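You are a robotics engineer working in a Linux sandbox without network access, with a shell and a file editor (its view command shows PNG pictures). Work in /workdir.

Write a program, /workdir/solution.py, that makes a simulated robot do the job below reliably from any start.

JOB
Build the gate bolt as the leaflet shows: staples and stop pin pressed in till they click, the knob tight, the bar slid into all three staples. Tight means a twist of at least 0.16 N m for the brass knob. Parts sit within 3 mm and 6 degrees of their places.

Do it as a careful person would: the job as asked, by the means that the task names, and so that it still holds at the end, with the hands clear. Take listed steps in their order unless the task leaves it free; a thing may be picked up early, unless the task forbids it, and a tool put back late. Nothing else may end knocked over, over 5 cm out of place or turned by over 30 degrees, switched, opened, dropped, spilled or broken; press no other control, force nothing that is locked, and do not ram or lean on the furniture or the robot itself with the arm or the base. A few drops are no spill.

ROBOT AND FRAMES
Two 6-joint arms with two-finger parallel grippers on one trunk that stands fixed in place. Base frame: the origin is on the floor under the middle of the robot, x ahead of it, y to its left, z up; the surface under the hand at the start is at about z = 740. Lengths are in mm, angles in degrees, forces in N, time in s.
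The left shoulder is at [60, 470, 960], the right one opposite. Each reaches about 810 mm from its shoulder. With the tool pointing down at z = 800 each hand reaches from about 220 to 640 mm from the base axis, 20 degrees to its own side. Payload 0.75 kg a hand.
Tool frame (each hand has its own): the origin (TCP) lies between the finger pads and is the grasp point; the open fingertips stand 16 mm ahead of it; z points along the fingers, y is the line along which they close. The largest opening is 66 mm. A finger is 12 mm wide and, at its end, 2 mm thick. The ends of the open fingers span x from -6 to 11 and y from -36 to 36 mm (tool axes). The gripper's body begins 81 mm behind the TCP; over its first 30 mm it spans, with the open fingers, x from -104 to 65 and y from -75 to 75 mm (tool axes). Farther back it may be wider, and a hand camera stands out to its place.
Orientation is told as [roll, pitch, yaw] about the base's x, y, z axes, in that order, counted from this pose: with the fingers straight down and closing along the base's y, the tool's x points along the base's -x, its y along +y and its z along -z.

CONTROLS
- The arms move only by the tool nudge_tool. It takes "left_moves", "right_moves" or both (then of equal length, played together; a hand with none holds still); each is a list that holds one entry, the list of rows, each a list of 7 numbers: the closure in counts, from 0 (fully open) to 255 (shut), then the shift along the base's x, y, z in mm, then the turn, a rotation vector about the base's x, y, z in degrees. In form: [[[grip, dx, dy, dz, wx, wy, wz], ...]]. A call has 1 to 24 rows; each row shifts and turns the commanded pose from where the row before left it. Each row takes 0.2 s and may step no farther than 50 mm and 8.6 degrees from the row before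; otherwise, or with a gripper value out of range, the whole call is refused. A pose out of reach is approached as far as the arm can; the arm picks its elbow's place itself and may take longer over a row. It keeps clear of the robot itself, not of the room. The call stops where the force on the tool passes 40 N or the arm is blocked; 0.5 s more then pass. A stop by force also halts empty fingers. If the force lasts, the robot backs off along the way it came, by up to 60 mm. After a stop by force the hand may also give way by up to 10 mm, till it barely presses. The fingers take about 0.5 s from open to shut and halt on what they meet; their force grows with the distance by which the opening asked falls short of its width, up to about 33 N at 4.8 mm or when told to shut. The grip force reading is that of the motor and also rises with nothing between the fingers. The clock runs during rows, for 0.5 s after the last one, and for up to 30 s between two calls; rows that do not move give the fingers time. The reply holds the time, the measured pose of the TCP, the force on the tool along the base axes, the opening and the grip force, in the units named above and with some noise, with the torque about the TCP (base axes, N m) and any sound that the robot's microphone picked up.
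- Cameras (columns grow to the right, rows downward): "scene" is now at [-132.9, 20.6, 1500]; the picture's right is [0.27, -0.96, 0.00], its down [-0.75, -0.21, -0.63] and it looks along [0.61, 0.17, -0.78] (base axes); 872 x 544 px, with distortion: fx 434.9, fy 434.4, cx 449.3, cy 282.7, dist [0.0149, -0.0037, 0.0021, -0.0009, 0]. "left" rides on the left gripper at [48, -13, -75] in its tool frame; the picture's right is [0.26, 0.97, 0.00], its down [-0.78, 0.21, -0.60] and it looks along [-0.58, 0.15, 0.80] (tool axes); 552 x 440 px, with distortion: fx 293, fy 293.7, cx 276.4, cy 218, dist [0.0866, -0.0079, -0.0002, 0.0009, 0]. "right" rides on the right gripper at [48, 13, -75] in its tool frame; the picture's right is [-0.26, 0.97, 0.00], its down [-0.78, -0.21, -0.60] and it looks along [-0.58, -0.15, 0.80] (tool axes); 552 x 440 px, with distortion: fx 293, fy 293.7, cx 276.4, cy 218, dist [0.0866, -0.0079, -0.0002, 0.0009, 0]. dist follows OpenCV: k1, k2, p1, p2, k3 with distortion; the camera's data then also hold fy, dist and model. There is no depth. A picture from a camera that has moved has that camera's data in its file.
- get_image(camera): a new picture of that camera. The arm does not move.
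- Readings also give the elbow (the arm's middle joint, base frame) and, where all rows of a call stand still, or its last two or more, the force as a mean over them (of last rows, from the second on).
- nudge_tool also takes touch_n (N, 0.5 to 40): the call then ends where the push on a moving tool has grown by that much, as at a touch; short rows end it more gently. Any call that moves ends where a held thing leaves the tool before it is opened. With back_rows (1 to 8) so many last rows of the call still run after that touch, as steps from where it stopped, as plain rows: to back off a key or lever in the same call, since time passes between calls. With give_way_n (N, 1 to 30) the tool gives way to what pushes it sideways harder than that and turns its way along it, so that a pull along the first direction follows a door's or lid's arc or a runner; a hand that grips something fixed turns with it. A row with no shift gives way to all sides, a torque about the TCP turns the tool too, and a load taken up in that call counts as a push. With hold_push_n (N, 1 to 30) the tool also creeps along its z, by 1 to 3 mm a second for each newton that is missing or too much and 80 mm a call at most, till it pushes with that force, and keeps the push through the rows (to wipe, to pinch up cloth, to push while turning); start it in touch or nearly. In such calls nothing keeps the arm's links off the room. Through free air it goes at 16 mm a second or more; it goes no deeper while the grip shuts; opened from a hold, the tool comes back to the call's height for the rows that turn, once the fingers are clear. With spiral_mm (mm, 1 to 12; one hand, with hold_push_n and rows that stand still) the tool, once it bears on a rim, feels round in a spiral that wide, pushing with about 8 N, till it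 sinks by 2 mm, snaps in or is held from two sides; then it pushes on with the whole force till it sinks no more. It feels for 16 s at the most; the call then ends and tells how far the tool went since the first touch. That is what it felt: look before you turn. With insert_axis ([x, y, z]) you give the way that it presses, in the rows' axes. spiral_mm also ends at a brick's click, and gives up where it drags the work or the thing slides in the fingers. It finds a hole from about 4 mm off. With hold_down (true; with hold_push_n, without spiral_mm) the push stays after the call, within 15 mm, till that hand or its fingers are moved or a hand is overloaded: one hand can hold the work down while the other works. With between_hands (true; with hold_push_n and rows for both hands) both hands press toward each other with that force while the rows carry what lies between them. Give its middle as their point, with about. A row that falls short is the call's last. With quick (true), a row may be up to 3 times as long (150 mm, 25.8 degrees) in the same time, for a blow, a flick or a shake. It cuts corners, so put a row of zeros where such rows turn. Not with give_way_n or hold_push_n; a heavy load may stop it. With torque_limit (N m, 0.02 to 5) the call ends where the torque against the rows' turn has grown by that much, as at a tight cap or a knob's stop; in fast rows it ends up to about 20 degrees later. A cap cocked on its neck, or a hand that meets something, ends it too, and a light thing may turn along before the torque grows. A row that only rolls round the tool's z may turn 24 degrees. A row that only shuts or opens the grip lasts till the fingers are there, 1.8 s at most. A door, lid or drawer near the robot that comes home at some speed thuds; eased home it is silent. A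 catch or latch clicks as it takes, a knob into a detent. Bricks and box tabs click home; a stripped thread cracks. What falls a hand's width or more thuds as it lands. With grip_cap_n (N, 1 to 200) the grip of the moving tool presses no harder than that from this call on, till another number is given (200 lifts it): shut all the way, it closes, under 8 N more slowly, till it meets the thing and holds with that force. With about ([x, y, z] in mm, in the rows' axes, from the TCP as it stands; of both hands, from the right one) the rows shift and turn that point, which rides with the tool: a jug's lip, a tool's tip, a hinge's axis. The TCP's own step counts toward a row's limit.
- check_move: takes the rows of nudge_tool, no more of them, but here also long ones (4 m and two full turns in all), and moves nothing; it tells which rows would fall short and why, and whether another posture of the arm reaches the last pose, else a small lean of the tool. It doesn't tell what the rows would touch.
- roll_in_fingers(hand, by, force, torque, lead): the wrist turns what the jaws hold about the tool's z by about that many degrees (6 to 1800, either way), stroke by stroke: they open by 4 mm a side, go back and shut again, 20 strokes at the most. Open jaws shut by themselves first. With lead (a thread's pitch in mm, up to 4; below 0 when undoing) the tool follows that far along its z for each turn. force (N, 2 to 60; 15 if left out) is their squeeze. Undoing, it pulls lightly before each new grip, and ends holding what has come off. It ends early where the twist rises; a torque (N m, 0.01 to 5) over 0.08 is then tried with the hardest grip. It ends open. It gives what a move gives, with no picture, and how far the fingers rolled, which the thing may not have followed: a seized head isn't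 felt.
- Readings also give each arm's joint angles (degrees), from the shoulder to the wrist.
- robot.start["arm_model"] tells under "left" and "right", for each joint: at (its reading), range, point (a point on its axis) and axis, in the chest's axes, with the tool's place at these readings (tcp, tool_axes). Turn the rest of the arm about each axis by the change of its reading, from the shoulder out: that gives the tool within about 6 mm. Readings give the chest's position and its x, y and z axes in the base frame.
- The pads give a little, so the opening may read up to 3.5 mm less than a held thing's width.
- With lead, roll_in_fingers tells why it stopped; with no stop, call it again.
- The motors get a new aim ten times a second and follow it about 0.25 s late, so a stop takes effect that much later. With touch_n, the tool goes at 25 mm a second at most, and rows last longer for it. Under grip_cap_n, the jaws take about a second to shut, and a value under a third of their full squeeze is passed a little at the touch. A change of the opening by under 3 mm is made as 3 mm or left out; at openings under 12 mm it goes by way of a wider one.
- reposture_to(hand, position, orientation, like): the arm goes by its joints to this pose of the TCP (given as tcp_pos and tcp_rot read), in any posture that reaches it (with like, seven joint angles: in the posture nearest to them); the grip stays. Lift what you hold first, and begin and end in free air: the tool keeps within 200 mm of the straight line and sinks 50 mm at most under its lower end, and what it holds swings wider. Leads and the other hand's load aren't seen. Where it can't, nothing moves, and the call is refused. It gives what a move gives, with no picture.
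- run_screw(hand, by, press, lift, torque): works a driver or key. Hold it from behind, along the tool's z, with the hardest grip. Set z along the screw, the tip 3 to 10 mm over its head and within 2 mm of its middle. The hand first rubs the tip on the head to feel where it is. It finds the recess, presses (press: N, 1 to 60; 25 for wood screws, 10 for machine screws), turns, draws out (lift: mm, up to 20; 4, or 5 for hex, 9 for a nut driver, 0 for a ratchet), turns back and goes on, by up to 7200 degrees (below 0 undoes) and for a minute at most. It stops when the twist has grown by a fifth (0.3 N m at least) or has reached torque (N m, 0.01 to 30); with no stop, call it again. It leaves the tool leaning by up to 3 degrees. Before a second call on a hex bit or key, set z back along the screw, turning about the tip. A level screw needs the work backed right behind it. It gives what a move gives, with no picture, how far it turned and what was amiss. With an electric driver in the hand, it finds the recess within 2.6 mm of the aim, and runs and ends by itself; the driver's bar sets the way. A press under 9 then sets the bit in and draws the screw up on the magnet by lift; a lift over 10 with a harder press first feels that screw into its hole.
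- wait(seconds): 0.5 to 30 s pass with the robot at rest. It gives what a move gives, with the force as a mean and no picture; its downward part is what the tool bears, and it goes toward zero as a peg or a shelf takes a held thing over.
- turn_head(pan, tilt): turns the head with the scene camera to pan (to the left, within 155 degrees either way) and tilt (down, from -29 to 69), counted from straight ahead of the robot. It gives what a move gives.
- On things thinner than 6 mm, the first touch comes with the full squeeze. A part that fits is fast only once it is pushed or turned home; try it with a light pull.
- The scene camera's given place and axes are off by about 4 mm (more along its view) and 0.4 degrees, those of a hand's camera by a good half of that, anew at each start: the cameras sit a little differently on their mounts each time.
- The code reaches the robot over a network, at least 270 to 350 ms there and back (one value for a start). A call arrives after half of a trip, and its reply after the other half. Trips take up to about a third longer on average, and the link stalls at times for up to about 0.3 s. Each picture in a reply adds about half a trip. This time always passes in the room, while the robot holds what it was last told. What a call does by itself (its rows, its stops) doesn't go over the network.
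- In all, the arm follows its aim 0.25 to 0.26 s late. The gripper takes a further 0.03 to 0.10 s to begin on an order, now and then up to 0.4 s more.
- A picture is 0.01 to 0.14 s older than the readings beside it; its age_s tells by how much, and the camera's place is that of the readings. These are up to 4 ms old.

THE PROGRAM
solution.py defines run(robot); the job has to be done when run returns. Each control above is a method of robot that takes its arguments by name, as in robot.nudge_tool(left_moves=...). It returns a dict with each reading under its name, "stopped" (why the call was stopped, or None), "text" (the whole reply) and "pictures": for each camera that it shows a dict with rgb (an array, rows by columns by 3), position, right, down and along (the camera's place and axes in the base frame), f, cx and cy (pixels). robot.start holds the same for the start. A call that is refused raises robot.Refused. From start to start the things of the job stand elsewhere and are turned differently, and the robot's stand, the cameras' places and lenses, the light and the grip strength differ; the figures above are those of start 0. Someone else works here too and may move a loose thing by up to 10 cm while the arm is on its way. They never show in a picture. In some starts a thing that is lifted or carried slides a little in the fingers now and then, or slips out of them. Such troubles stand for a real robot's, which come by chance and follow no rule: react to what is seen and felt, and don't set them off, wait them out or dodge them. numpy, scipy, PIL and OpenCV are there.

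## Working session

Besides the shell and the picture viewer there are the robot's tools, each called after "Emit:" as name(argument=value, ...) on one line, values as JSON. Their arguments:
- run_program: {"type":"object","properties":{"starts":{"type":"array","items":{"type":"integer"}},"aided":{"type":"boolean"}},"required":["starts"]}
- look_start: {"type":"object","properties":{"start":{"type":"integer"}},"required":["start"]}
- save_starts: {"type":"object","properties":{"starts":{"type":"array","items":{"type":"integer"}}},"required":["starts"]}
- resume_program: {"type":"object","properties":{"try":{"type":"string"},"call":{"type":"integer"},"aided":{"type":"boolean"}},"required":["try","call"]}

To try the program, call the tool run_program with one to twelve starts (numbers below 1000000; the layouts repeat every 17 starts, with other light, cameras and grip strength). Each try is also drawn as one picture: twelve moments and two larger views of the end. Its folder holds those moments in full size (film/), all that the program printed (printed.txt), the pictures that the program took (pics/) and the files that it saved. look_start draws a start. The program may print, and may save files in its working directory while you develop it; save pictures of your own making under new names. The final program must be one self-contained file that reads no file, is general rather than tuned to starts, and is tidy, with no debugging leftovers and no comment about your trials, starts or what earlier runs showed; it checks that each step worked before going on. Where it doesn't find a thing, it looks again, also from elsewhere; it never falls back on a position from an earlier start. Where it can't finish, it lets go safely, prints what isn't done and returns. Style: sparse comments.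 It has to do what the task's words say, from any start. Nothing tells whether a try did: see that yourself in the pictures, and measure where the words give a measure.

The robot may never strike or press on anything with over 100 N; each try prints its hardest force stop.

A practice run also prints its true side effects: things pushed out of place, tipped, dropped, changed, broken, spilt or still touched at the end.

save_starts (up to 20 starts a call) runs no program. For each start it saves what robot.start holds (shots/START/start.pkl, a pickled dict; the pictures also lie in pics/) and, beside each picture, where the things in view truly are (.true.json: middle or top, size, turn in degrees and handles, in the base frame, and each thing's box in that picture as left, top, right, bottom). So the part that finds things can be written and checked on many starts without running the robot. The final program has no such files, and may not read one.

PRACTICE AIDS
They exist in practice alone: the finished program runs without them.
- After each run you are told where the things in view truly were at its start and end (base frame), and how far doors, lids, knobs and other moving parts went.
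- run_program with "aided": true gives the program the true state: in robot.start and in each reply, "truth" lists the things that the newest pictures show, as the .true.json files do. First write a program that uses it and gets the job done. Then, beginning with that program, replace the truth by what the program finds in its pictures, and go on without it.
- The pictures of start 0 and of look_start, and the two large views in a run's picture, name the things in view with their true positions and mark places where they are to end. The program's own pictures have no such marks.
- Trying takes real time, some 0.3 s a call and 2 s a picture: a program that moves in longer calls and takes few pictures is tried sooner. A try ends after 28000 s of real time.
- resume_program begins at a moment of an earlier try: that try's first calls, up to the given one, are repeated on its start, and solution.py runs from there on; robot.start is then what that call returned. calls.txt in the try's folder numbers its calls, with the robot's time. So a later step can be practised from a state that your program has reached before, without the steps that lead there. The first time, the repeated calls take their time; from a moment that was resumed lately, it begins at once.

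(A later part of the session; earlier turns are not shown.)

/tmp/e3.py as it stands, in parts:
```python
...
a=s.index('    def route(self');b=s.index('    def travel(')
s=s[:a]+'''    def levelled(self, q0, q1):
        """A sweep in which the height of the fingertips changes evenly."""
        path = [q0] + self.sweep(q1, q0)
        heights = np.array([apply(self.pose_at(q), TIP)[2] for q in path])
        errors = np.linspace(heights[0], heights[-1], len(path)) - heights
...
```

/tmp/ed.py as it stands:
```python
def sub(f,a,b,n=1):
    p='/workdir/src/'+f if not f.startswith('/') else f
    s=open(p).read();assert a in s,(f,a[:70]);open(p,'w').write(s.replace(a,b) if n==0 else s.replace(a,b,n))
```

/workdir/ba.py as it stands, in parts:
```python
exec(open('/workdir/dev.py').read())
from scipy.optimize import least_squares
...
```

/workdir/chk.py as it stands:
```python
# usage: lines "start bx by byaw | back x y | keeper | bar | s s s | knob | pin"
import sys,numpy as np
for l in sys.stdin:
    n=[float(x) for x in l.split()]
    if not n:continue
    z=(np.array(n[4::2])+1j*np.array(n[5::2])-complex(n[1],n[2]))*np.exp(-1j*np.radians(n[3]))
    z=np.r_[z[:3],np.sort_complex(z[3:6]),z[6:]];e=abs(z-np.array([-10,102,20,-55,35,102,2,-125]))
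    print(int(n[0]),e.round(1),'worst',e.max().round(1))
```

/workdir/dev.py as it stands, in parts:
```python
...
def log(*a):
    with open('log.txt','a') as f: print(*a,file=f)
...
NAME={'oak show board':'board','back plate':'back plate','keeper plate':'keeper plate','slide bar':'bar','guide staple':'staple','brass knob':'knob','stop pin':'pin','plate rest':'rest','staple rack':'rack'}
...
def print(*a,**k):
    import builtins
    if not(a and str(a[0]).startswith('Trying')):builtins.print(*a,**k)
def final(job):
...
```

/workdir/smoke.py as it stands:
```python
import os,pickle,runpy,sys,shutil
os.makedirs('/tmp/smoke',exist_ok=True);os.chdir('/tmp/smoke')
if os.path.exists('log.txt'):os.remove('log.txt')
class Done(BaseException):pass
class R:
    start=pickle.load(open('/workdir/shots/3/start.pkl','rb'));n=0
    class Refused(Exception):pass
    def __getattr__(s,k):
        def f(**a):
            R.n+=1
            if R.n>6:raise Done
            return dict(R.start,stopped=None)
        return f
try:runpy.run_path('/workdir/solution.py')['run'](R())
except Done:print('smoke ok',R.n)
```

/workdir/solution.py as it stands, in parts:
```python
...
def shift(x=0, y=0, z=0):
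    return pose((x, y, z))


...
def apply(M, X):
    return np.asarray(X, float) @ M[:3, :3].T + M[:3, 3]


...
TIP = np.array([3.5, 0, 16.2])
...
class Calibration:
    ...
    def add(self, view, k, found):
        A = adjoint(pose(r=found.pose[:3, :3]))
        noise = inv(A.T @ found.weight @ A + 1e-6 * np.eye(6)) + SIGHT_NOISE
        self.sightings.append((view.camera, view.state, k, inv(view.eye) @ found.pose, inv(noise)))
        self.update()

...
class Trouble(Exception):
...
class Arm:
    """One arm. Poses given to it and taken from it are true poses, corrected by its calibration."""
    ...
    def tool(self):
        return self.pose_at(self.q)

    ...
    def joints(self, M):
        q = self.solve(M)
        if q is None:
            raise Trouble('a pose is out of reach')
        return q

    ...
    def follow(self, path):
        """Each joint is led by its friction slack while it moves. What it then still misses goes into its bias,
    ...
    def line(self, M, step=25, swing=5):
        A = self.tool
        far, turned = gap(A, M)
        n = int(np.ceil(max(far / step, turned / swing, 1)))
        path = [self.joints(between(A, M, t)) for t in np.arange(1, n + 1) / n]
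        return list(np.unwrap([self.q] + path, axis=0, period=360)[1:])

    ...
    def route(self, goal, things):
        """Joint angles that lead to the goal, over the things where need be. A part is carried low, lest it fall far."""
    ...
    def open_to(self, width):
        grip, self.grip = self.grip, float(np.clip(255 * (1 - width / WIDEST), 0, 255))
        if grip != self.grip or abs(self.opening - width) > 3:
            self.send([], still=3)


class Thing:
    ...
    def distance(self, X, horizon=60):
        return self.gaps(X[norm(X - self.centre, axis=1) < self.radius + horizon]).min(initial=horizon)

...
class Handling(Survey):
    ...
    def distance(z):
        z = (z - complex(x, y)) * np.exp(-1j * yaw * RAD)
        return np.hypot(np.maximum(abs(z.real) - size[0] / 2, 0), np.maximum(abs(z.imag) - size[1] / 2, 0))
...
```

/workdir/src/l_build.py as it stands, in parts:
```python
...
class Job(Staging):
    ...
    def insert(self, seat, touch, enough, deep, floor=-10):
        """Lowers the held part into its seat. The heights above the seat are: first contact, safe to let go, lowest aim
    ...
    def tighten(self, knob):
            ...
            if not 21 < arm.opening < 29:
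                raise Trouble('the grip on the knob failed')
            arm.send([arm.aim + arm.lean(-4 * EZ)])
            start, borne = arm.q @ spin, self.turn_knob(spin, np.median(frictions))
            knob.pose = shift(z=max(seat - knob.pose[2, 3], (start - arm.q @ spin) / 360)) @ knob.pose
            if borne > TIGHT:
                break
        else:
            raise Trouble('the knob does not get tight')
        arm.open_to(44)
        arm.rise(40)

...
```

View /workdir/v/a.png

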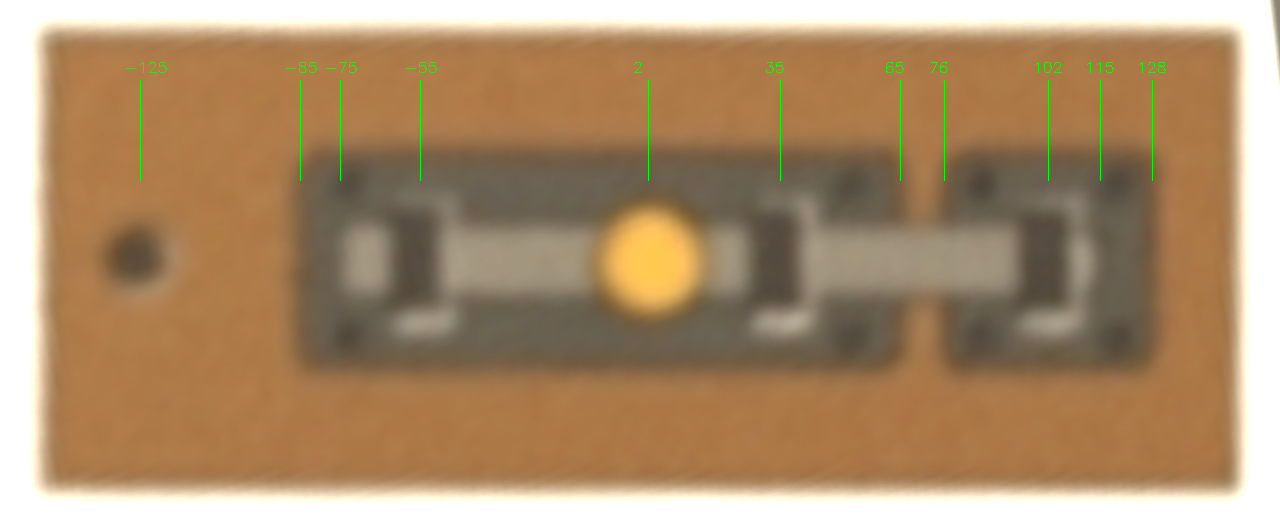

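```bash
cd /workdir && cat >> dev.py <<'E'
_follow=Arm.follow;_travel=Arm.travel
def _tv(a,M,things):
    J=TR.get('inject')
    if J and a.part and TR['job_step'] not in J['done'] and J['rng'].random()<J['p'] and J['n']<J['most']:
        path=a.route(a.joints(M),things);B=[t for t in things if t.name=='board'][0]
        if B.distance(apply(M,TIP)[None],200)<90 and norm((apply(M,TIP)-B.centre)[:2])<200 and TR['job_step']!='bring_the_board_within_reach':
            k=max(1,int(round(len(path)*J['rng'].uniform(.6,1.05))));a.follow(path[:k]);J['done'].add(TR['job_step']);J['n']+=1
            where=apply(inv(B.pose)@a.tool@a.hold,a.part.middle)
            a.open_to(a.opening+14);a.follow(a.line(shift(z=25)@a.tool));a.open_to(0)
            r=a.robot.get_image(camera='scene');T=[(apply(inv(B.pose),t['centre']).round().tolist(),t['tilt']) for t in r.get('truth',[]) if NAME.get(t['name'])==a.part.name]
            log('INJECT',a.robot.n,a.part.name,'at',where.round(),'truth',T);raise Trouble('injected drop')
    return _travel(a,M,things)
Arm.travel=_tv
def inject(robot,p,most):
    TR['inject']=dict(p=p,most=most,n=0,done=set(),rng=np.random.default_rng(int(os.getcwd().split('start')[-1])));TR['patience']=22
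E
python3 - <<'E'
import sys;sys.path.insert(0,'/tmp')
from ed import sub
sub('l_build.py',"""            raise Trouble('the knob does not get tight')
""","""            raise Trouble('the knob does not get tight')
        print(f'The knob bore a twist of {borne:.2f} N m.')
""")
sub('/workdir/dev.py',"startswith('Trying')","startswith(('Trying','The knob bore'))")
E
printf "import sys;sys.path.insert(0,'/workdir')\nfrom dev import *\ndef run(robot):inject(robot,.45,3);go(robot)\n" > solution.py; python3 -c "import runpy;runpy.run_path('solution.py')" && cat S
```

```text
#!/bin/bash
# S run: summary of all starts of a run
for d in /workdir/runs/$1_start*; do echo "== $(basename $d) $(grep -E '^BUILT|^GAVE|Traceback' $d/log.txt | head -1) $(grep '^#####' $d/log.txt | tail -1 | cut -d' ' -f3-)"
grep -E 'TROUBLE|pop|crack|force|drag |turn_over |make_room ' $d/log.txt | grep -v '=>' | sed 's/the \(left\|right\) arm was stopped: stopped in row [0-9]* ([a-z ]*): //; s/; the commanded.*//; s/^ *//' | cut -c1-120
grep FINAL $d/log.txt | python3 -c "
import sys
for l in sys.stdin:
    F=eval(l[6:]);W={'back plate':[(-10,0,2)],'keeper plate':[(102,0,2)],'bar':[(20,0,11)],'staple':[(x,0,6) for x in(-55,35,102)],'knob':[(2,0,29)],'pin':[(-125,0,3)]}
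    e=[(min(sum((a-b)**2 for a,b in zip(p,w))**.5 for w in W[n]),n,p,t) for n,p,t in F]
    print('   n',len(F),'worst',[(round(x[0],1),)+x[1:] for x in sorted(e)[::-1][:8] if x[0]>2.2 or x==max(e) or x[3]%180>3 or abs(x[2][2]-W[x[1]][0][2])>.5])"
done
```

Emit:
run_program(starts=[103,104,105,106,107,109,110,111,112,113], aided=true)

```text
start 103: the program ran to its end; ended at 2478 s after 1072 calls; force stops 0; side effects: none; picture: runs/055_start103/film.png
truly, at the start (base frame, mm): oak show board middle [617.0, 75.0, 758.0], turned 93.0 degrees; back plate middle [386.0, 53.0, 742.0], turned -88.0 degrees; keeper plate middle [338.0, 427.0, 752.0], turned 43.0 degrees; slide bar middle [601.0, 393.0, 746.0], turned 49.0 degrees; guide staple middle [393.0, -456.0, 747.0], turned -49.0 degrees; guide staple middle [475.0, -156.0, 747.0], turned 56.0 degrees; guide staple middle [481.0, -55.0, 747.0], turned 140.0 degrees; brass knob middle [312.0, -34.0, 753.0], turned -157.0 degrees; stop pin middle [321.0, -304.0, 748.0], turned 81.0 degrees; staple rack middle [370.0, -230.0, 752.0], turned -90.0 degrees; plate rest middle [398.0, 363.0, 747.0], turned -110.0 degrees
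truly, at the end (base frame, mm): oak show board middle [529.0, 261.0, 758.0], turned 58.0 degrees; back plate middle [524.0, 252.0, 770.0], turned -122.0 degrees; keeper plate middle [584.0, 347.0, 770.0], turned 58.0 degrees; slide bar middle [539.0, 277.0, 779.0], turned 58.0 degrees; guide staple middle [583.0, 347.0, 774.0], turned -122.0 degrees; guide staple middle [548.0, 290.0, 774.0], turned -122.0 degrees; guide staple middle [500.0, 214.0, 774.0], turned -122.0 degrees; brass knob middle [530.0, 262.0, 797.0], turned -98.0 degrees; stop pin middle [463.0, 155.0, 771.0], turned -124.0 degrees; plate rest middle [398.0, 363.0, 747.0], turned -110.0 degrees; staple rack middle [370.0, -230.0, 752.0], turned -90.0 degrees
BUILT

start 104: the program ran to its end; ended at 2907 s after 1262 calls; force stops 0; side effects: none; picture: runs/055_start104/film.png
truly, at the start (base frame, mm): oak show board middle [556.0, -43.0, 758.0], turned -104.0 degrees; back plate middle [608.0, 263.0, 742.0], turned -127.0 degrees; keeper plate middle [461.0, 340.0, 756.0], turned 52.0 degrees; slide bar middle [367.0, 10.0, 746.0], turned -49.0 degrees; guide staple middle [619.0, -275.0, 747.0], turned 34.0 degrees; guide staple middle [373.0, -108.0, 747.0], turned -127.0 degrees; guide staple middle [302.0, -325.0, 747.0], turned 12.0 degrees; brass knob middle [316.0, -144.0, 753.0], turned 93.0 degrees; stop pin middle [576.0, -272.0, 748.0], turned -49.0 degrees; staple rack middle [370.0, -280.0, 752.0], turned -90.0 degrees; plate rest middle [381.0, 267.0, 747.0], turned -105.0 degrees
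truly, at the end (base frame, mm): oak show board middle [531.0, 218.0, 758.0], turned -105.0 degrees; back plate middle [534.0, 227.0, 770.0], turned 75.0 degrees; keeper plate middle [505.0, 119.0, 770.0], turned 75.0 degrees; slide bar middle [526.0, 198.0, 779.0], turned -105.0 degrees; guide staple middle [505.0, 119.0, 774.0], turned 75.0 degrees; guide staple middle [545.0, 271.0, 774.0], turned 75.0 degrees; guide staple middle [522.0, 184.0, 774.0], turned 75.0 degrees; brass knob middle [531.0, 216.0, 797.0], turned 65.0 degrees; stop pin middle [563.0, 339.0, 771.0], turned 148.0 degrees; staple rack middle [370.0, -280.0, 752.0], turned -90.0 degrees; plate rest middle [378.0, 269.0, 747.0], turned -107.0 degrees
BUILT

start 105: the program ran to its end; ended at 2354 s after 1055 calls; force stops 0; side effects: none; picture: runs/055_start105/film.png
truly, at the start (base frame, mm): oak show board middle [587.0, 124.0, 758.0], turned -87.0 degrees; back plate middle [360.0, 586.0, 755.0], turned 135.0 degrees; keeper plate middle [626.0, 371.0, 742.0], turned -104.0 degrees; slide bar middle [358.0, 379.0, 760.0], turned -25.0 degrees; guide staple middle [445.0, 164.0, 747.0], turned -145.0 degrees; guide staple middle [305.0, -180.0, 747.0], turned -6.0 degrees; guide staple middle [409.0, 81.0, 747.0], turned -5.0 degrees; brass knob middle [304.0, 4.0, 753.0], turned -123.0 degrees; stop pin middle [403.0, -235.0, 748.0], turned -90.0 degrees; staple rack middle [370.0, -80.0, 752.0], turned -90.0 degrees; plate rest middle [373.0, 467.0, 747.0], turned -87.0 degrees
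truly, at the end (base frame, mm): oak show board middle [538.0, 302.0, 758.0], turned -81.0 degrees; back plate middle [536.0, 312.0, 770.0], turned 99.0 degrees; keeper plate middle [553.0, 201.0, 770.0], turned 99.0 degrees; slide bar middle [541.0, 282.0, 779.0], turned -82.0 degrees; guide staple middle [543.0, 268.0, 774.0], turned 98.0 degrees; guide staple middle [553.0, 202.0, 774.0], turned 98.0 degrees; guide staple middle [529.0, 357.0, 774.0], turned 98.0 degrees; brass knob middle [538.0, 300.0, 797.0], turned -65.0 degrees; stop pin middle [519.0, 426.0, 771.0], turned -135.0 degrees; plate rest middle [373.0, 467.0, 747.0], turned -87.0 degrees
BUILT

start 106: the program ran to its end; ended at 3477 s after 1399 calls; force stops 0; side effects: none; picture: runs/055_start106/film.png
truly, at the start (base frame, mm): oak show board middle [515.0, 62.0, 758.0], turned -95.0 degrees; back plate middle [339.0, 459.0, 756.0], turned -156.0 degrees; keeper plate middle [289.0, 119.0, 742.0], turned 73.0 degrees; slide bar middle [501.0, 345.0, 746.0], turned -80.0 degrees; guide staple middle [536.0, -141.0, 747.0], turned 137.0 degrees; guide staple middle [362.0, 112.0, 747.0], turned -90.0 degrees; guide staple middle [447.0, -230.0, 747.0], turned 41.0 degrees; brass knob middle [269.0, -255.0, 753.0], turned -89.0 degrees; stop pin middle [271.0, 17.0, 748.0], turned 2.0 degrees; staple rack middle [320.0, -180.0, 752.0], turned -90.0 degrees; plate rest middle [345.0, 370.0, 747.0], turned -90.0 degrees; leaflet middle [724.0, 25.0, 873.0], turned -89.0 degrees
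truly, at the end (base frame, mm): oak show board middle [481.0, 153.0, 758.0], turned -94.0 degrees; back plate middle [481.0, 164.0, 770.0], turned 86.0 degrees; keeper plate middle [474.0, 51.0, 770.0], turned 86.0 degrees; slide bar middle [545.0, 369.0, 746.0], turned -1.0 degrees; guide staple middle [445.0, 96.0, 778.0], turned -175.0 degrees; guide staple middle [484.0, 208.0, 774.0], turned 86.0 degrees; guide staple middle [447.0, -230.0, 747.0], turned 41.0 degrees; brass knob middle [269.0, -255.0, 753.0], turned -89.0 degrees; stop pin middle [271.0, 17.0, 748.0], turned 2.0 degrees; plate rest middle [345.0, 370.0, 747.0], turned -90.0 degrees; staple rack middle [320.0, -180.0, 752.0], turned -90.0 degrees
GAVE UP press staple 2 in it went wrong too often

start 107: the program ran to its end; ended at 2817 s after 1184 calls; force stops 0; side effects: none; picture: runs/055_start107/film.png
truly, at the start (base frame, mm): oak show board middle [561.0, 76.0, 758.0], turned -93.0 degrees; back plate middle [429.0, 516.0, 756.0], turned -12.0 degrees; keeper plate middle [331.0, 182.0, 742.0], turned -77.0 degrees; slide bar middle [439.0, 348.0, 756.0], turned 97.0 degrees; guide staple middle [328.0, 82.0, 747.0], turned 113.0 degrees; guide staple middle [445.0, 92.0, 747.0], turned 44.0 degrees; guide staple middle [552.0, -176.0, 747.0], turned -156.0 degrees; brass knob middle [304.0, -191.0, 753.0], turned -82.0 degrees; stop pin middle [435.0, -180.0, 748.0], turned 162.0 degrees; staple rack middle [370.0, -180.0, 752.0], turned -90.0 degrees; plate rest middle [432.0, 418.0, 747.0], turned -83.0 degrees
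truly, at the end (base frame, mm): oak show board middle [501.0, 162.0, 758.0], turned -128.0 degrees; back plate middle [508.0, 170.0, 770.0], turned -128.0 degrees; keeper plate middle [439.0, 82.0, 770.0], turned 52.0 degrees; slide bar middle [439.0, 348.0, 755.0], turned 97.0 degrees; guide staple middle [535.0, 206.0, 774.0], turned -128.0 degrees; guide staple middle [474.0, 127.0, 780.0], turned -5.0 degrees; guide staple middle [552.0, -176.0, 747.0], turned -156.0 degrees; brass knob middle [304.0, -191.0, 753.0], turned -82.0 degrees; stop pin middle [435.0, -180.0, 748.0], turned 162.0 degrees; plate rest middle [432.0, 418.0, 747.0], turned -83.0 degrees; staple rack middle [370.0, -180.0, 752.0], turned -90.0 degrees
GAVE UP press staple 2 in it went wrong too often

start 109: the program ran to its end; ended at 2572 s after 1080 calls; force stops 0; side effects: none; picture: runs/055_start109/film.png
truly, at the start (base frame, mm): oak show board middle [542.0, -3.0, 758.0], turned -87.0 degrees; back plate middle [515.0, 388.0, 751.0], turned 169.0 degrees; keeper plate middle [430.0, 550.0, 742.0], turned 31.0 degrees; slide bar middle [353.0, 125.0, 746.0], turned 97.0 degrees; guide staple middle [470.0, -386.0, 747.0], turned 83.0 degrees; guide staple middle [302.0, -293.0, 747.0], turned 7.0 degrees; guide staple middle [552.0, -262.0, 747.0], turned 4.0 degrees; brass knob middle [330.0, -43.0, 753.0], turned -73.0 degrees; stop pin middle [325.0, -161.0, 748.0], turned -38.0 degrees; staple rack middle [370.0, -180.0, 752.0], turned -90.0 degrees; plate rest middle [402.0, 354.0, 747.0], turned -99.0 degrees
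truly, at the end (base frame, mm): oak show board middle [507.0, 175.0, 758.0], turned -112.0 degrees; back plate middle [511.0, 184.0, 770.0], turned 68.0 degrees; keeper plate middle [469.0, 79.0, 770.0], turned 68.0 degrees; slide bar middle [499.0, 156.0, 779.0], turned -112.0 degrees; guide staple middle [469.0, 80.0, 774.0], turned 68.0 degrees; guide staple middle [527.0, 226.0, 774.0], turned 68.0 degrees; guide staple middle [494.0, 142.0, 774.0], turned 68.0 degrees; brass knob middle [506.0, 173.0, 797.0], turned 52.0 degrees; stop pin middle [553.0, 290.0, 771.0], turned 160.0 degrees; plate rest middle [402.0, 354.0, 747.0], turned -99.0 degrees; staple rack middle [370.0, -180.0, 752.0], turned -90.0 degrees
BUILT

start 110: the program ran to its end; ended at 2229 s after 979 calls; force stops 0; side effects: none; picture: runs/055_start110/film.png
truly, at the start (base frame, mm): oak show board middle [529.0, 125.0, 758.0], turned 155.0 degrees; back plate middle [476.0, 468.0, 751.0], turned -167.0 degrees; keeper plate middle [467.0, 346.0, 752.0], turned 116.0 degrees; slide bar middle [299.0, 296.0, 746.0], turned -82.0 degrees; guide staple middle [310.0, 105.0, 747.0], turned -126.0 degrees; guide staple middle [533.0, -219.0, 747.0], turned 143.0 degrees; guide staple middle [523.0, -126.0, 747.0], turned 77.0 degrees; brass knob middle [321.0, -362.0, 753.0], turned -5.0 degrees; stop pin middle [504.0, -25.0, 748.0], turned 86.0 degrees; staple rack middle [370.0, -180.0, 752.0], turned -90.0 degrees; plate rest middle [380.0, 389.0, 747.0], turned -81.0 degrees
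truly, at the end (base frame, mm): oak show board middle [445.0, 180.0, 758.0], turned -138.0 degrees; back plate middle [453.0, 186.0, 770.0], turned 42.0 degrees; keeper plate middle [370.0, 111.0, 770.0], turned 42.0 degrees; slide bar middle [430.0, 166.0, 779.0], turned -138.0 degrees; guide staple middle [486.0, 217.0, 774.0], turned -137.0 degrees; guide staple middle [370.0, 111.0, 774.0], turned 43.0 degrees; guide staple middle [419.0, 156.0, 774.0], turned -137.0 degrees; brass knob middle [443.0, 178.0, 797.0], turned 28.0 degrees; stop pin middle [537.0, 264.0, 771.0], turned 61.0 degrees; plate rest middle [380.0, 389.0, 747.0], turned -81.0 degrees; staple rack middle [370.0, -180.0, 752.0], turned -90.0 degrees
BUILT

start 111: the program ran to its end; ended at 2752 s after 1200 calls; force stops 0; side effects: none; picture: runs/055_start111/film.png
truly, at the start (base frame, mm): oak show board middle [546.0, 180.0, 758.0], turned -101.0 degrees; back plate middle [515.0, 558.0, 756.0], turned 31.0 degrees; keeper plate middle [403.0, 259.0, 742.0], turned 103.0 degrees; slide bar middle [467.0, 371.0, 749.0], turned -4.0 degrees; guide staple middle [317.0, -200.0, 747.0], turned 2.0 degrees; guide staple middle [315.0, 146.0, 747.0], turned 153.0 degrees; guide staple middle [410.0, 146.0, 747.0], turned -149.0 degrees; brass knob middle [384.0, -266.0, 753.0], turned 119.0 degrees; stop pin middle [462.0, -213.0, 748.0], turned -77.0 degrees; staple rack middle [370.0, -80.0, 752.0], turned -90.0 degrees; plate rest middle [460.0, 500.0, 747.0], turned -93.0 degrees
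truly, at the end (base frame, mm): oak show board middle [520.0, 211.0, 758.0], turned -95.0 degrees; back plate middle [521.0, 222.0, 770.0], turned 85.0 degrees; keeper plate middle [512.0, 109.0, 770.0], turned 85.0 degrees; slide bar middle [323.0, 351.0, 746.0], turned -90.0 degrees; guide staple middle [317.0, -200.0, 747.0], turned 2.0 degrees; guide staple middle [524.0, 266.0, 774.0], turned 85.0 degrees; guide staple middle [516.0, 147.0, 790.0], turned -26.0 degrees; brass knob middle [384.0, -266.0, 753.0], turned 119.0 degrees; stop pin middle [462.0, -213.0, 748.0], turned -77.0 degrees; plate rest middle [460.0, 500.0, 747.0], turned -93.0 degrees
GAVE UP press staple 2 in it went wrong too often

start 112: the program ran to its end; ended at 3643 s after 1498 calls; force stops 0; side effects: none; picture: runs/055_start112/film.png
truly, at the start (base frame, mm): oak show board middle [525.0, 160.0, 758.0], turned -90.0 degrees; back plate middle [539.0, 494.0, 742.0], turned -62.0 degrees; keeper plate middle [308.0, 307.0, 742.0], turned -174.0 degrees; slide bar middle [330.0, 166.0, 746.0], turned -105.0 degrees; guide staple middle [643.0, 91.0, 747.0], turned 64.0 degrees; guide staple middle [496.0, -123.0, 747.0], turned 115.0 degrees; guide staple middle [412.0, 101.0, 747.0], turned 104.0 degrees; brass knob middle [526.0, -29.0, 753.0], turned -118.0 degrees; stop pin middle [347.0, -261.0, 748.0], turned -58.0 degrees; plate rest middle [395.0, 470.0, 747.0], turned -90.0 degrees; staple rack middle [370.0, -80.0, 752.0], turned -90.0 degrees; leaflet middle [819.0, 286.0, 873.0], turned -93.0 degrees
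truly, at the end (base frame, mm): oak show board middle [496.0, 195.0, 758.0], turned -85.0 degrees; back plate middle [495.0, 205.0, 770.0], turned -85.0 degrees; keeper plate middle [505.0, 94.0, 770.0], turned -85.0 degrees; slide bar middle [330.0, 166.0, 746.0], turned -105.0 degrees; guide staple middle [499.0, 160.0, 774.0], turned 95.0 degrees; guide staple middle [492.0, 90.0, 780.0], turned 97.0 degrees; guide staple middle [492.0, 250.0, 774.0], turned 95.0 degrees; brass knob middle [526.0, -29.0, 753.0], turned -118.0 degrees; stop pin middle [347.0, -261.0, 748.0], turned -58.0 degrees; plate rest middle [395.0, 470.0, 747.0], turned -90.0 degrees
GAVE UP press staple 3 in it went wrong too often

start 113: the program ran to its end; ended at 2045 s after 889 calls; force stops 0; side effects: none; picture: runs/055_start113/film.png
truly, at the start (base frame, mm): oak show board middle [499.0, 173.0, 758.0], turned -175.0 degrees; back plate middle [313.0, 386.0, 756.0], turned 90.0 degrees; keeper plate middle [575.0, 420.0, 742.0], turned 122.0 degrees; slide bar middle [544.0, 294.0, 746.0], turned -12.0 degrees; guide staple middle [296.0, -182.0, 747.0], turned -157.0 degrees; guide staple middle [316.0, 46.0, 747.0], turned 113.0 degrees; guide staple middle [551.0, 35.0, 747.0], turned 47.0 degrees; brass knob middle [428.0, -216.0, 753.0], turned -139.0 degrees; stop pin middle [302.0, -93.0, 748.0], turned -118.0 degrees; plate rest middle [370.0, 390.0, 747.0], turned -92.0 degrees; staple rack middle [370.0, -180.0, 752.0], turned -90.0 degrees
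truly, at the end (base frame, mm): oak show board middle [414.0, 168.0, 758.0], turned -145.0 degrees; back plate middle [422.0, 173.0, 770.0], turned 35.0 degrees; keeper plate middle [330.0, 109.0, 770.0], turned -145.0 degrees; slide bar middle [398.0, 157.0, 779.0], turned -145.0 degrees; guide staple middle [330.0, 110.0, 774.0], turned 35.0 degrees; guide staple middle [459.0, 199.0, 774.0], turned -145.0 degrees; guide staple middle [385.0, 148.0, 774.0], turned 34.0 degrees; brass knob middle [697.0, 80.0, 753.0], turned -161.0 degrees; stop pin middle [302.0, -93.0, 748.0], turned -118.0 degrees; plate rest middle [370.0, 390.0, 747.0], turned -92.0 degrees; staple rack middle [370.0, -180.0, 752.0], turned -90.0 degrees
GAVE UP screw the knob in it went wrong too often
```

```bash
cd /workdir && ls && cat build.sh && wc -l src/*.py && ./S 055 | cut -c1-200 | head -120
```

```text
L
S
__pycache__
arm1.py
ba.py
build.sh
chk.py
crop.py
data
dev.py
final_054.py
kin.py
lib0.py
mont.py
pics
plot.py
runs
shots
smoke.py
solution.py
src
src_c10
src_c4
src_c5
src_c6
src_c7
src_c8
src_c9
src_old
start0
t1.pkl
t1.py
t2.pkl
t2.py
t3.pkl
t3.py
t4.py
t5.py
t8.pkl
v
vis0.py
vis1.py
#!/bin/bash
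# build.sh dev | final
cd /workdir
if [ "$1" = dev ]; then printf "import sys;sys.path.insert(0,'/workdir')\nfrom dev import *\ndef run(robot):go(robot$2)\n" > solution.py
else cat src/*.py > solution.py; fi
python3 smoke.py
   157 src/a_geom.py
    72 src/b_shapes.py
   211 src/c_vision.py
    88 src/d_calib.py
   238 src/e_arm.py
   155 src/f_room.py
   135 src/h_find.py
   294 src/i_survey.py
   294 src/j_job.py
   145 src/k_board.py
   344 src/l_build.py
  2133 total
== 055_start103 BUILT 911 t 2118.7 real 1201 cpu 125
TROUBLE 183 lay_the_back_plate_on_its_pegs injected drop
TROUBLE 316 press_staple_1_in injected drop
TROUBLE 970 press_the_stop_pin_in injected drop
   n 8 worst [(1.1, 'keeper plate', [102.1, -1.1, 2.0], 0)]
== 055_start104 BUILT 1130 t 2642.5 real 1396 cpu 184
TROUBLE 106 bring_the_board_within_reach the held thing left the tool
TROUBLE 138 bring_the_board_within_reach the held thing left the tool
TROUBLE 168 bring_the_board_within_reach the held thing left the tool
TROUBLE 255 lay_the_back_plate_on_its_pegs injected drop
TROUBLE 285 lay_the_back_plate_on_its_pegs the held thing left the tool
TROUBLE 316 lay_the_back_plate_on_its_pegs the held thing left the tool
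TROUBLE 463 press_staple_1_in injected drop
TROUBLE 617 press_staple_2_in injected drop
TROUBLE 678 press_staple_2_in the held thing left the tool
   n 8 worst [(0.8, 'back plate', [-9.5, 0.6, 2.0], 0)]
== 055_start105 BUILT 944 t 2122.6 real 1138 cpu 117
TROUBLE 175 lay_the_back_plate_on_its_pegs the held thing left the tool
TROUBLE 210 lay_the_back_plate_on_its_pegs injected drop
TROUBLE 280 lay_the_keeper_plate_on_its_pegs injected drop
TROUBLE 733 screw_the_knob_in injected drop
TROUBLE 966 press_the_stop_pin_in the held thing left the tool
   n 8 worst [(1.2, 'staple', [101.1, -0.8, 6.0], 0)]
== 055_start106 GAVE UP it went wrong too often 304 t 685.8 real 359 cpu 54
TROUBLE 153 lay_the_back_plate_on_its_pegs injected drop
TROUBLE 366 press_staple_2_in injected drop
TROUBLE 1040 press_staple_2_in the staple is nowhere to be seen
   n 8 worst [(460.1, 'knob', [421.8, -183.0, -15.0], 90), (341.1, 'pin', [150.3, -200.0, -20.0], 90), (283.8, 'staple', [384.4, -7.2, -21.0], 90), (247.0, 'bar', [-219.9, 48.8, -22.0], 0), (40.4, 'st
== 055_start107 GAVE UP it went wrong too often 299 t 707.2 real 385 cpu 58
TROUBLE 361 press_staple_2_in injected drop
   n 8 worst [(463.6, 'pin', [310.1, 158.5, -20.0], 90), (404.7, 'knob', [399.5, 62.1, -15.0], 90), (282.9, 'staple', [234.9, 248.3, -21.0], 90), (209.2, 'bar', [-108.4, -163.4, -13.0], 41), (11.0, 's
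== 055_start109 BUILT 923 t 2217.3 real 1178 cpu 133
TROUBLE 268 press_staple_1_in injected drop
TROUBLE 391 press_staple_2_in injected drop
TROUBLE 416 press_staple_2_in the staple has moved
TROUBLE 981 press_the_stop_pin_in injected drop
   n 8 worst [(1.4, 'keeper plate', [103.2, 0.7, 2.0], 0)]
== 055_start110 BUILT 864 t 1994.3 real 1146 cpu 110
TROUBLE 316 press_staple_2_in injected drop
TROUBLE 409 press_staple_3_in injected drop
TROUBLE 501 start_the_bar injected drop
   n 8 worst [(1.1, 'staple', [101.9, 1.1, 6.0], 0)]
== 055_start111 GAVE UP it went wrong too often 392 t 892.3 real 486 cpu 81
TROUBLE 152 lay_the_back_plate_on_its_pegs injected drop
TROUBLE 294 press_staple_1_in injected drop
TROUBLE 451 press_staple_2_in injected drop
   n 8 worst [(553.3, 'pin', [427.4, -20.8, -20.0], 90), (496.0, 'knob', [487.0, -93.9, -15.0], 90), (366.2, 'staple', [427.1, -166.4, -21.0], 90), (254.6, 'bar', [-122.3, -208.5, -22.0], 0), (33.2, '
== 055_start112 GAVE UP it went wrong too often 375 t 839.6 real 462 cpu 74
TROUBLE 144 lay_the_back_plate_on_its_pegs injected drop
TROUBLE 223 press_staple_1_in injected drop
TROUBLE 440 press_staple_3_in injected drop
   n 8 worst [(597.2, 'pin', [441.3, -188.2, -20.0], 90), (228.3, 'knob', [225.8, 10.4, -15.0], 90), (171.2, 'bar', [14.4, -167.9, -22.0], 0), (14.6, 'staple', [104.3, -13.1, 12.0], 72)]
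== 055_start113 GAVE UP it went wrong too often 719 t 1607.2 real 881 cpu 119
TROUBLE 201 lay_the_back_plate_on_its_pegs injected drop
TROUBLE 396 press_staple_2_in injected drop
TROUBLE 745 screw_the_knob_in injected drop
804 > drag knob[697  72 753]
TROUBLE 804 screw_the_knob_in the fingers find no hold on the knob
814 > drag knob[697  72 753]
TROUBLE 814 screw_the_knob_in the fingers find no hold on the knob
824 > drag knob[697  73 753]
TROUBLE 824 screw_the_knob_in the fingers find no hold on the knob
834 > drag knob[697  73 753]
TROUBLE 834 screw_the_knob_in the fingers find no hold on the knob
844 > drag knob[697  73 753]
TROUBLE 844 screw_the_knob_in the fingers find no hold on the knob
854 > drag knob[697  73 753]
TROUBLE 854 screw_the_knob_in the fingers find no hold on the knob
864 > drag knob[697  73 753]
TROUBLE 864 screw_the_knob_in the fingers find no hold on the knob
874 > drag knob[697  73 753]
TROUBLE 874 screw_the_knob_in the fingers find no hold on the knob
884 > drag knob[697  72 753]
TROUBLE 884 screw_the_knob_in the fingers find no hold on the knob
   n 8 worst [(396.4, 'pin', [241.4, 149.6, -20.0], 90), (300.8, 'knob', [-181.3, 234.4, -15.0], 90)]
```

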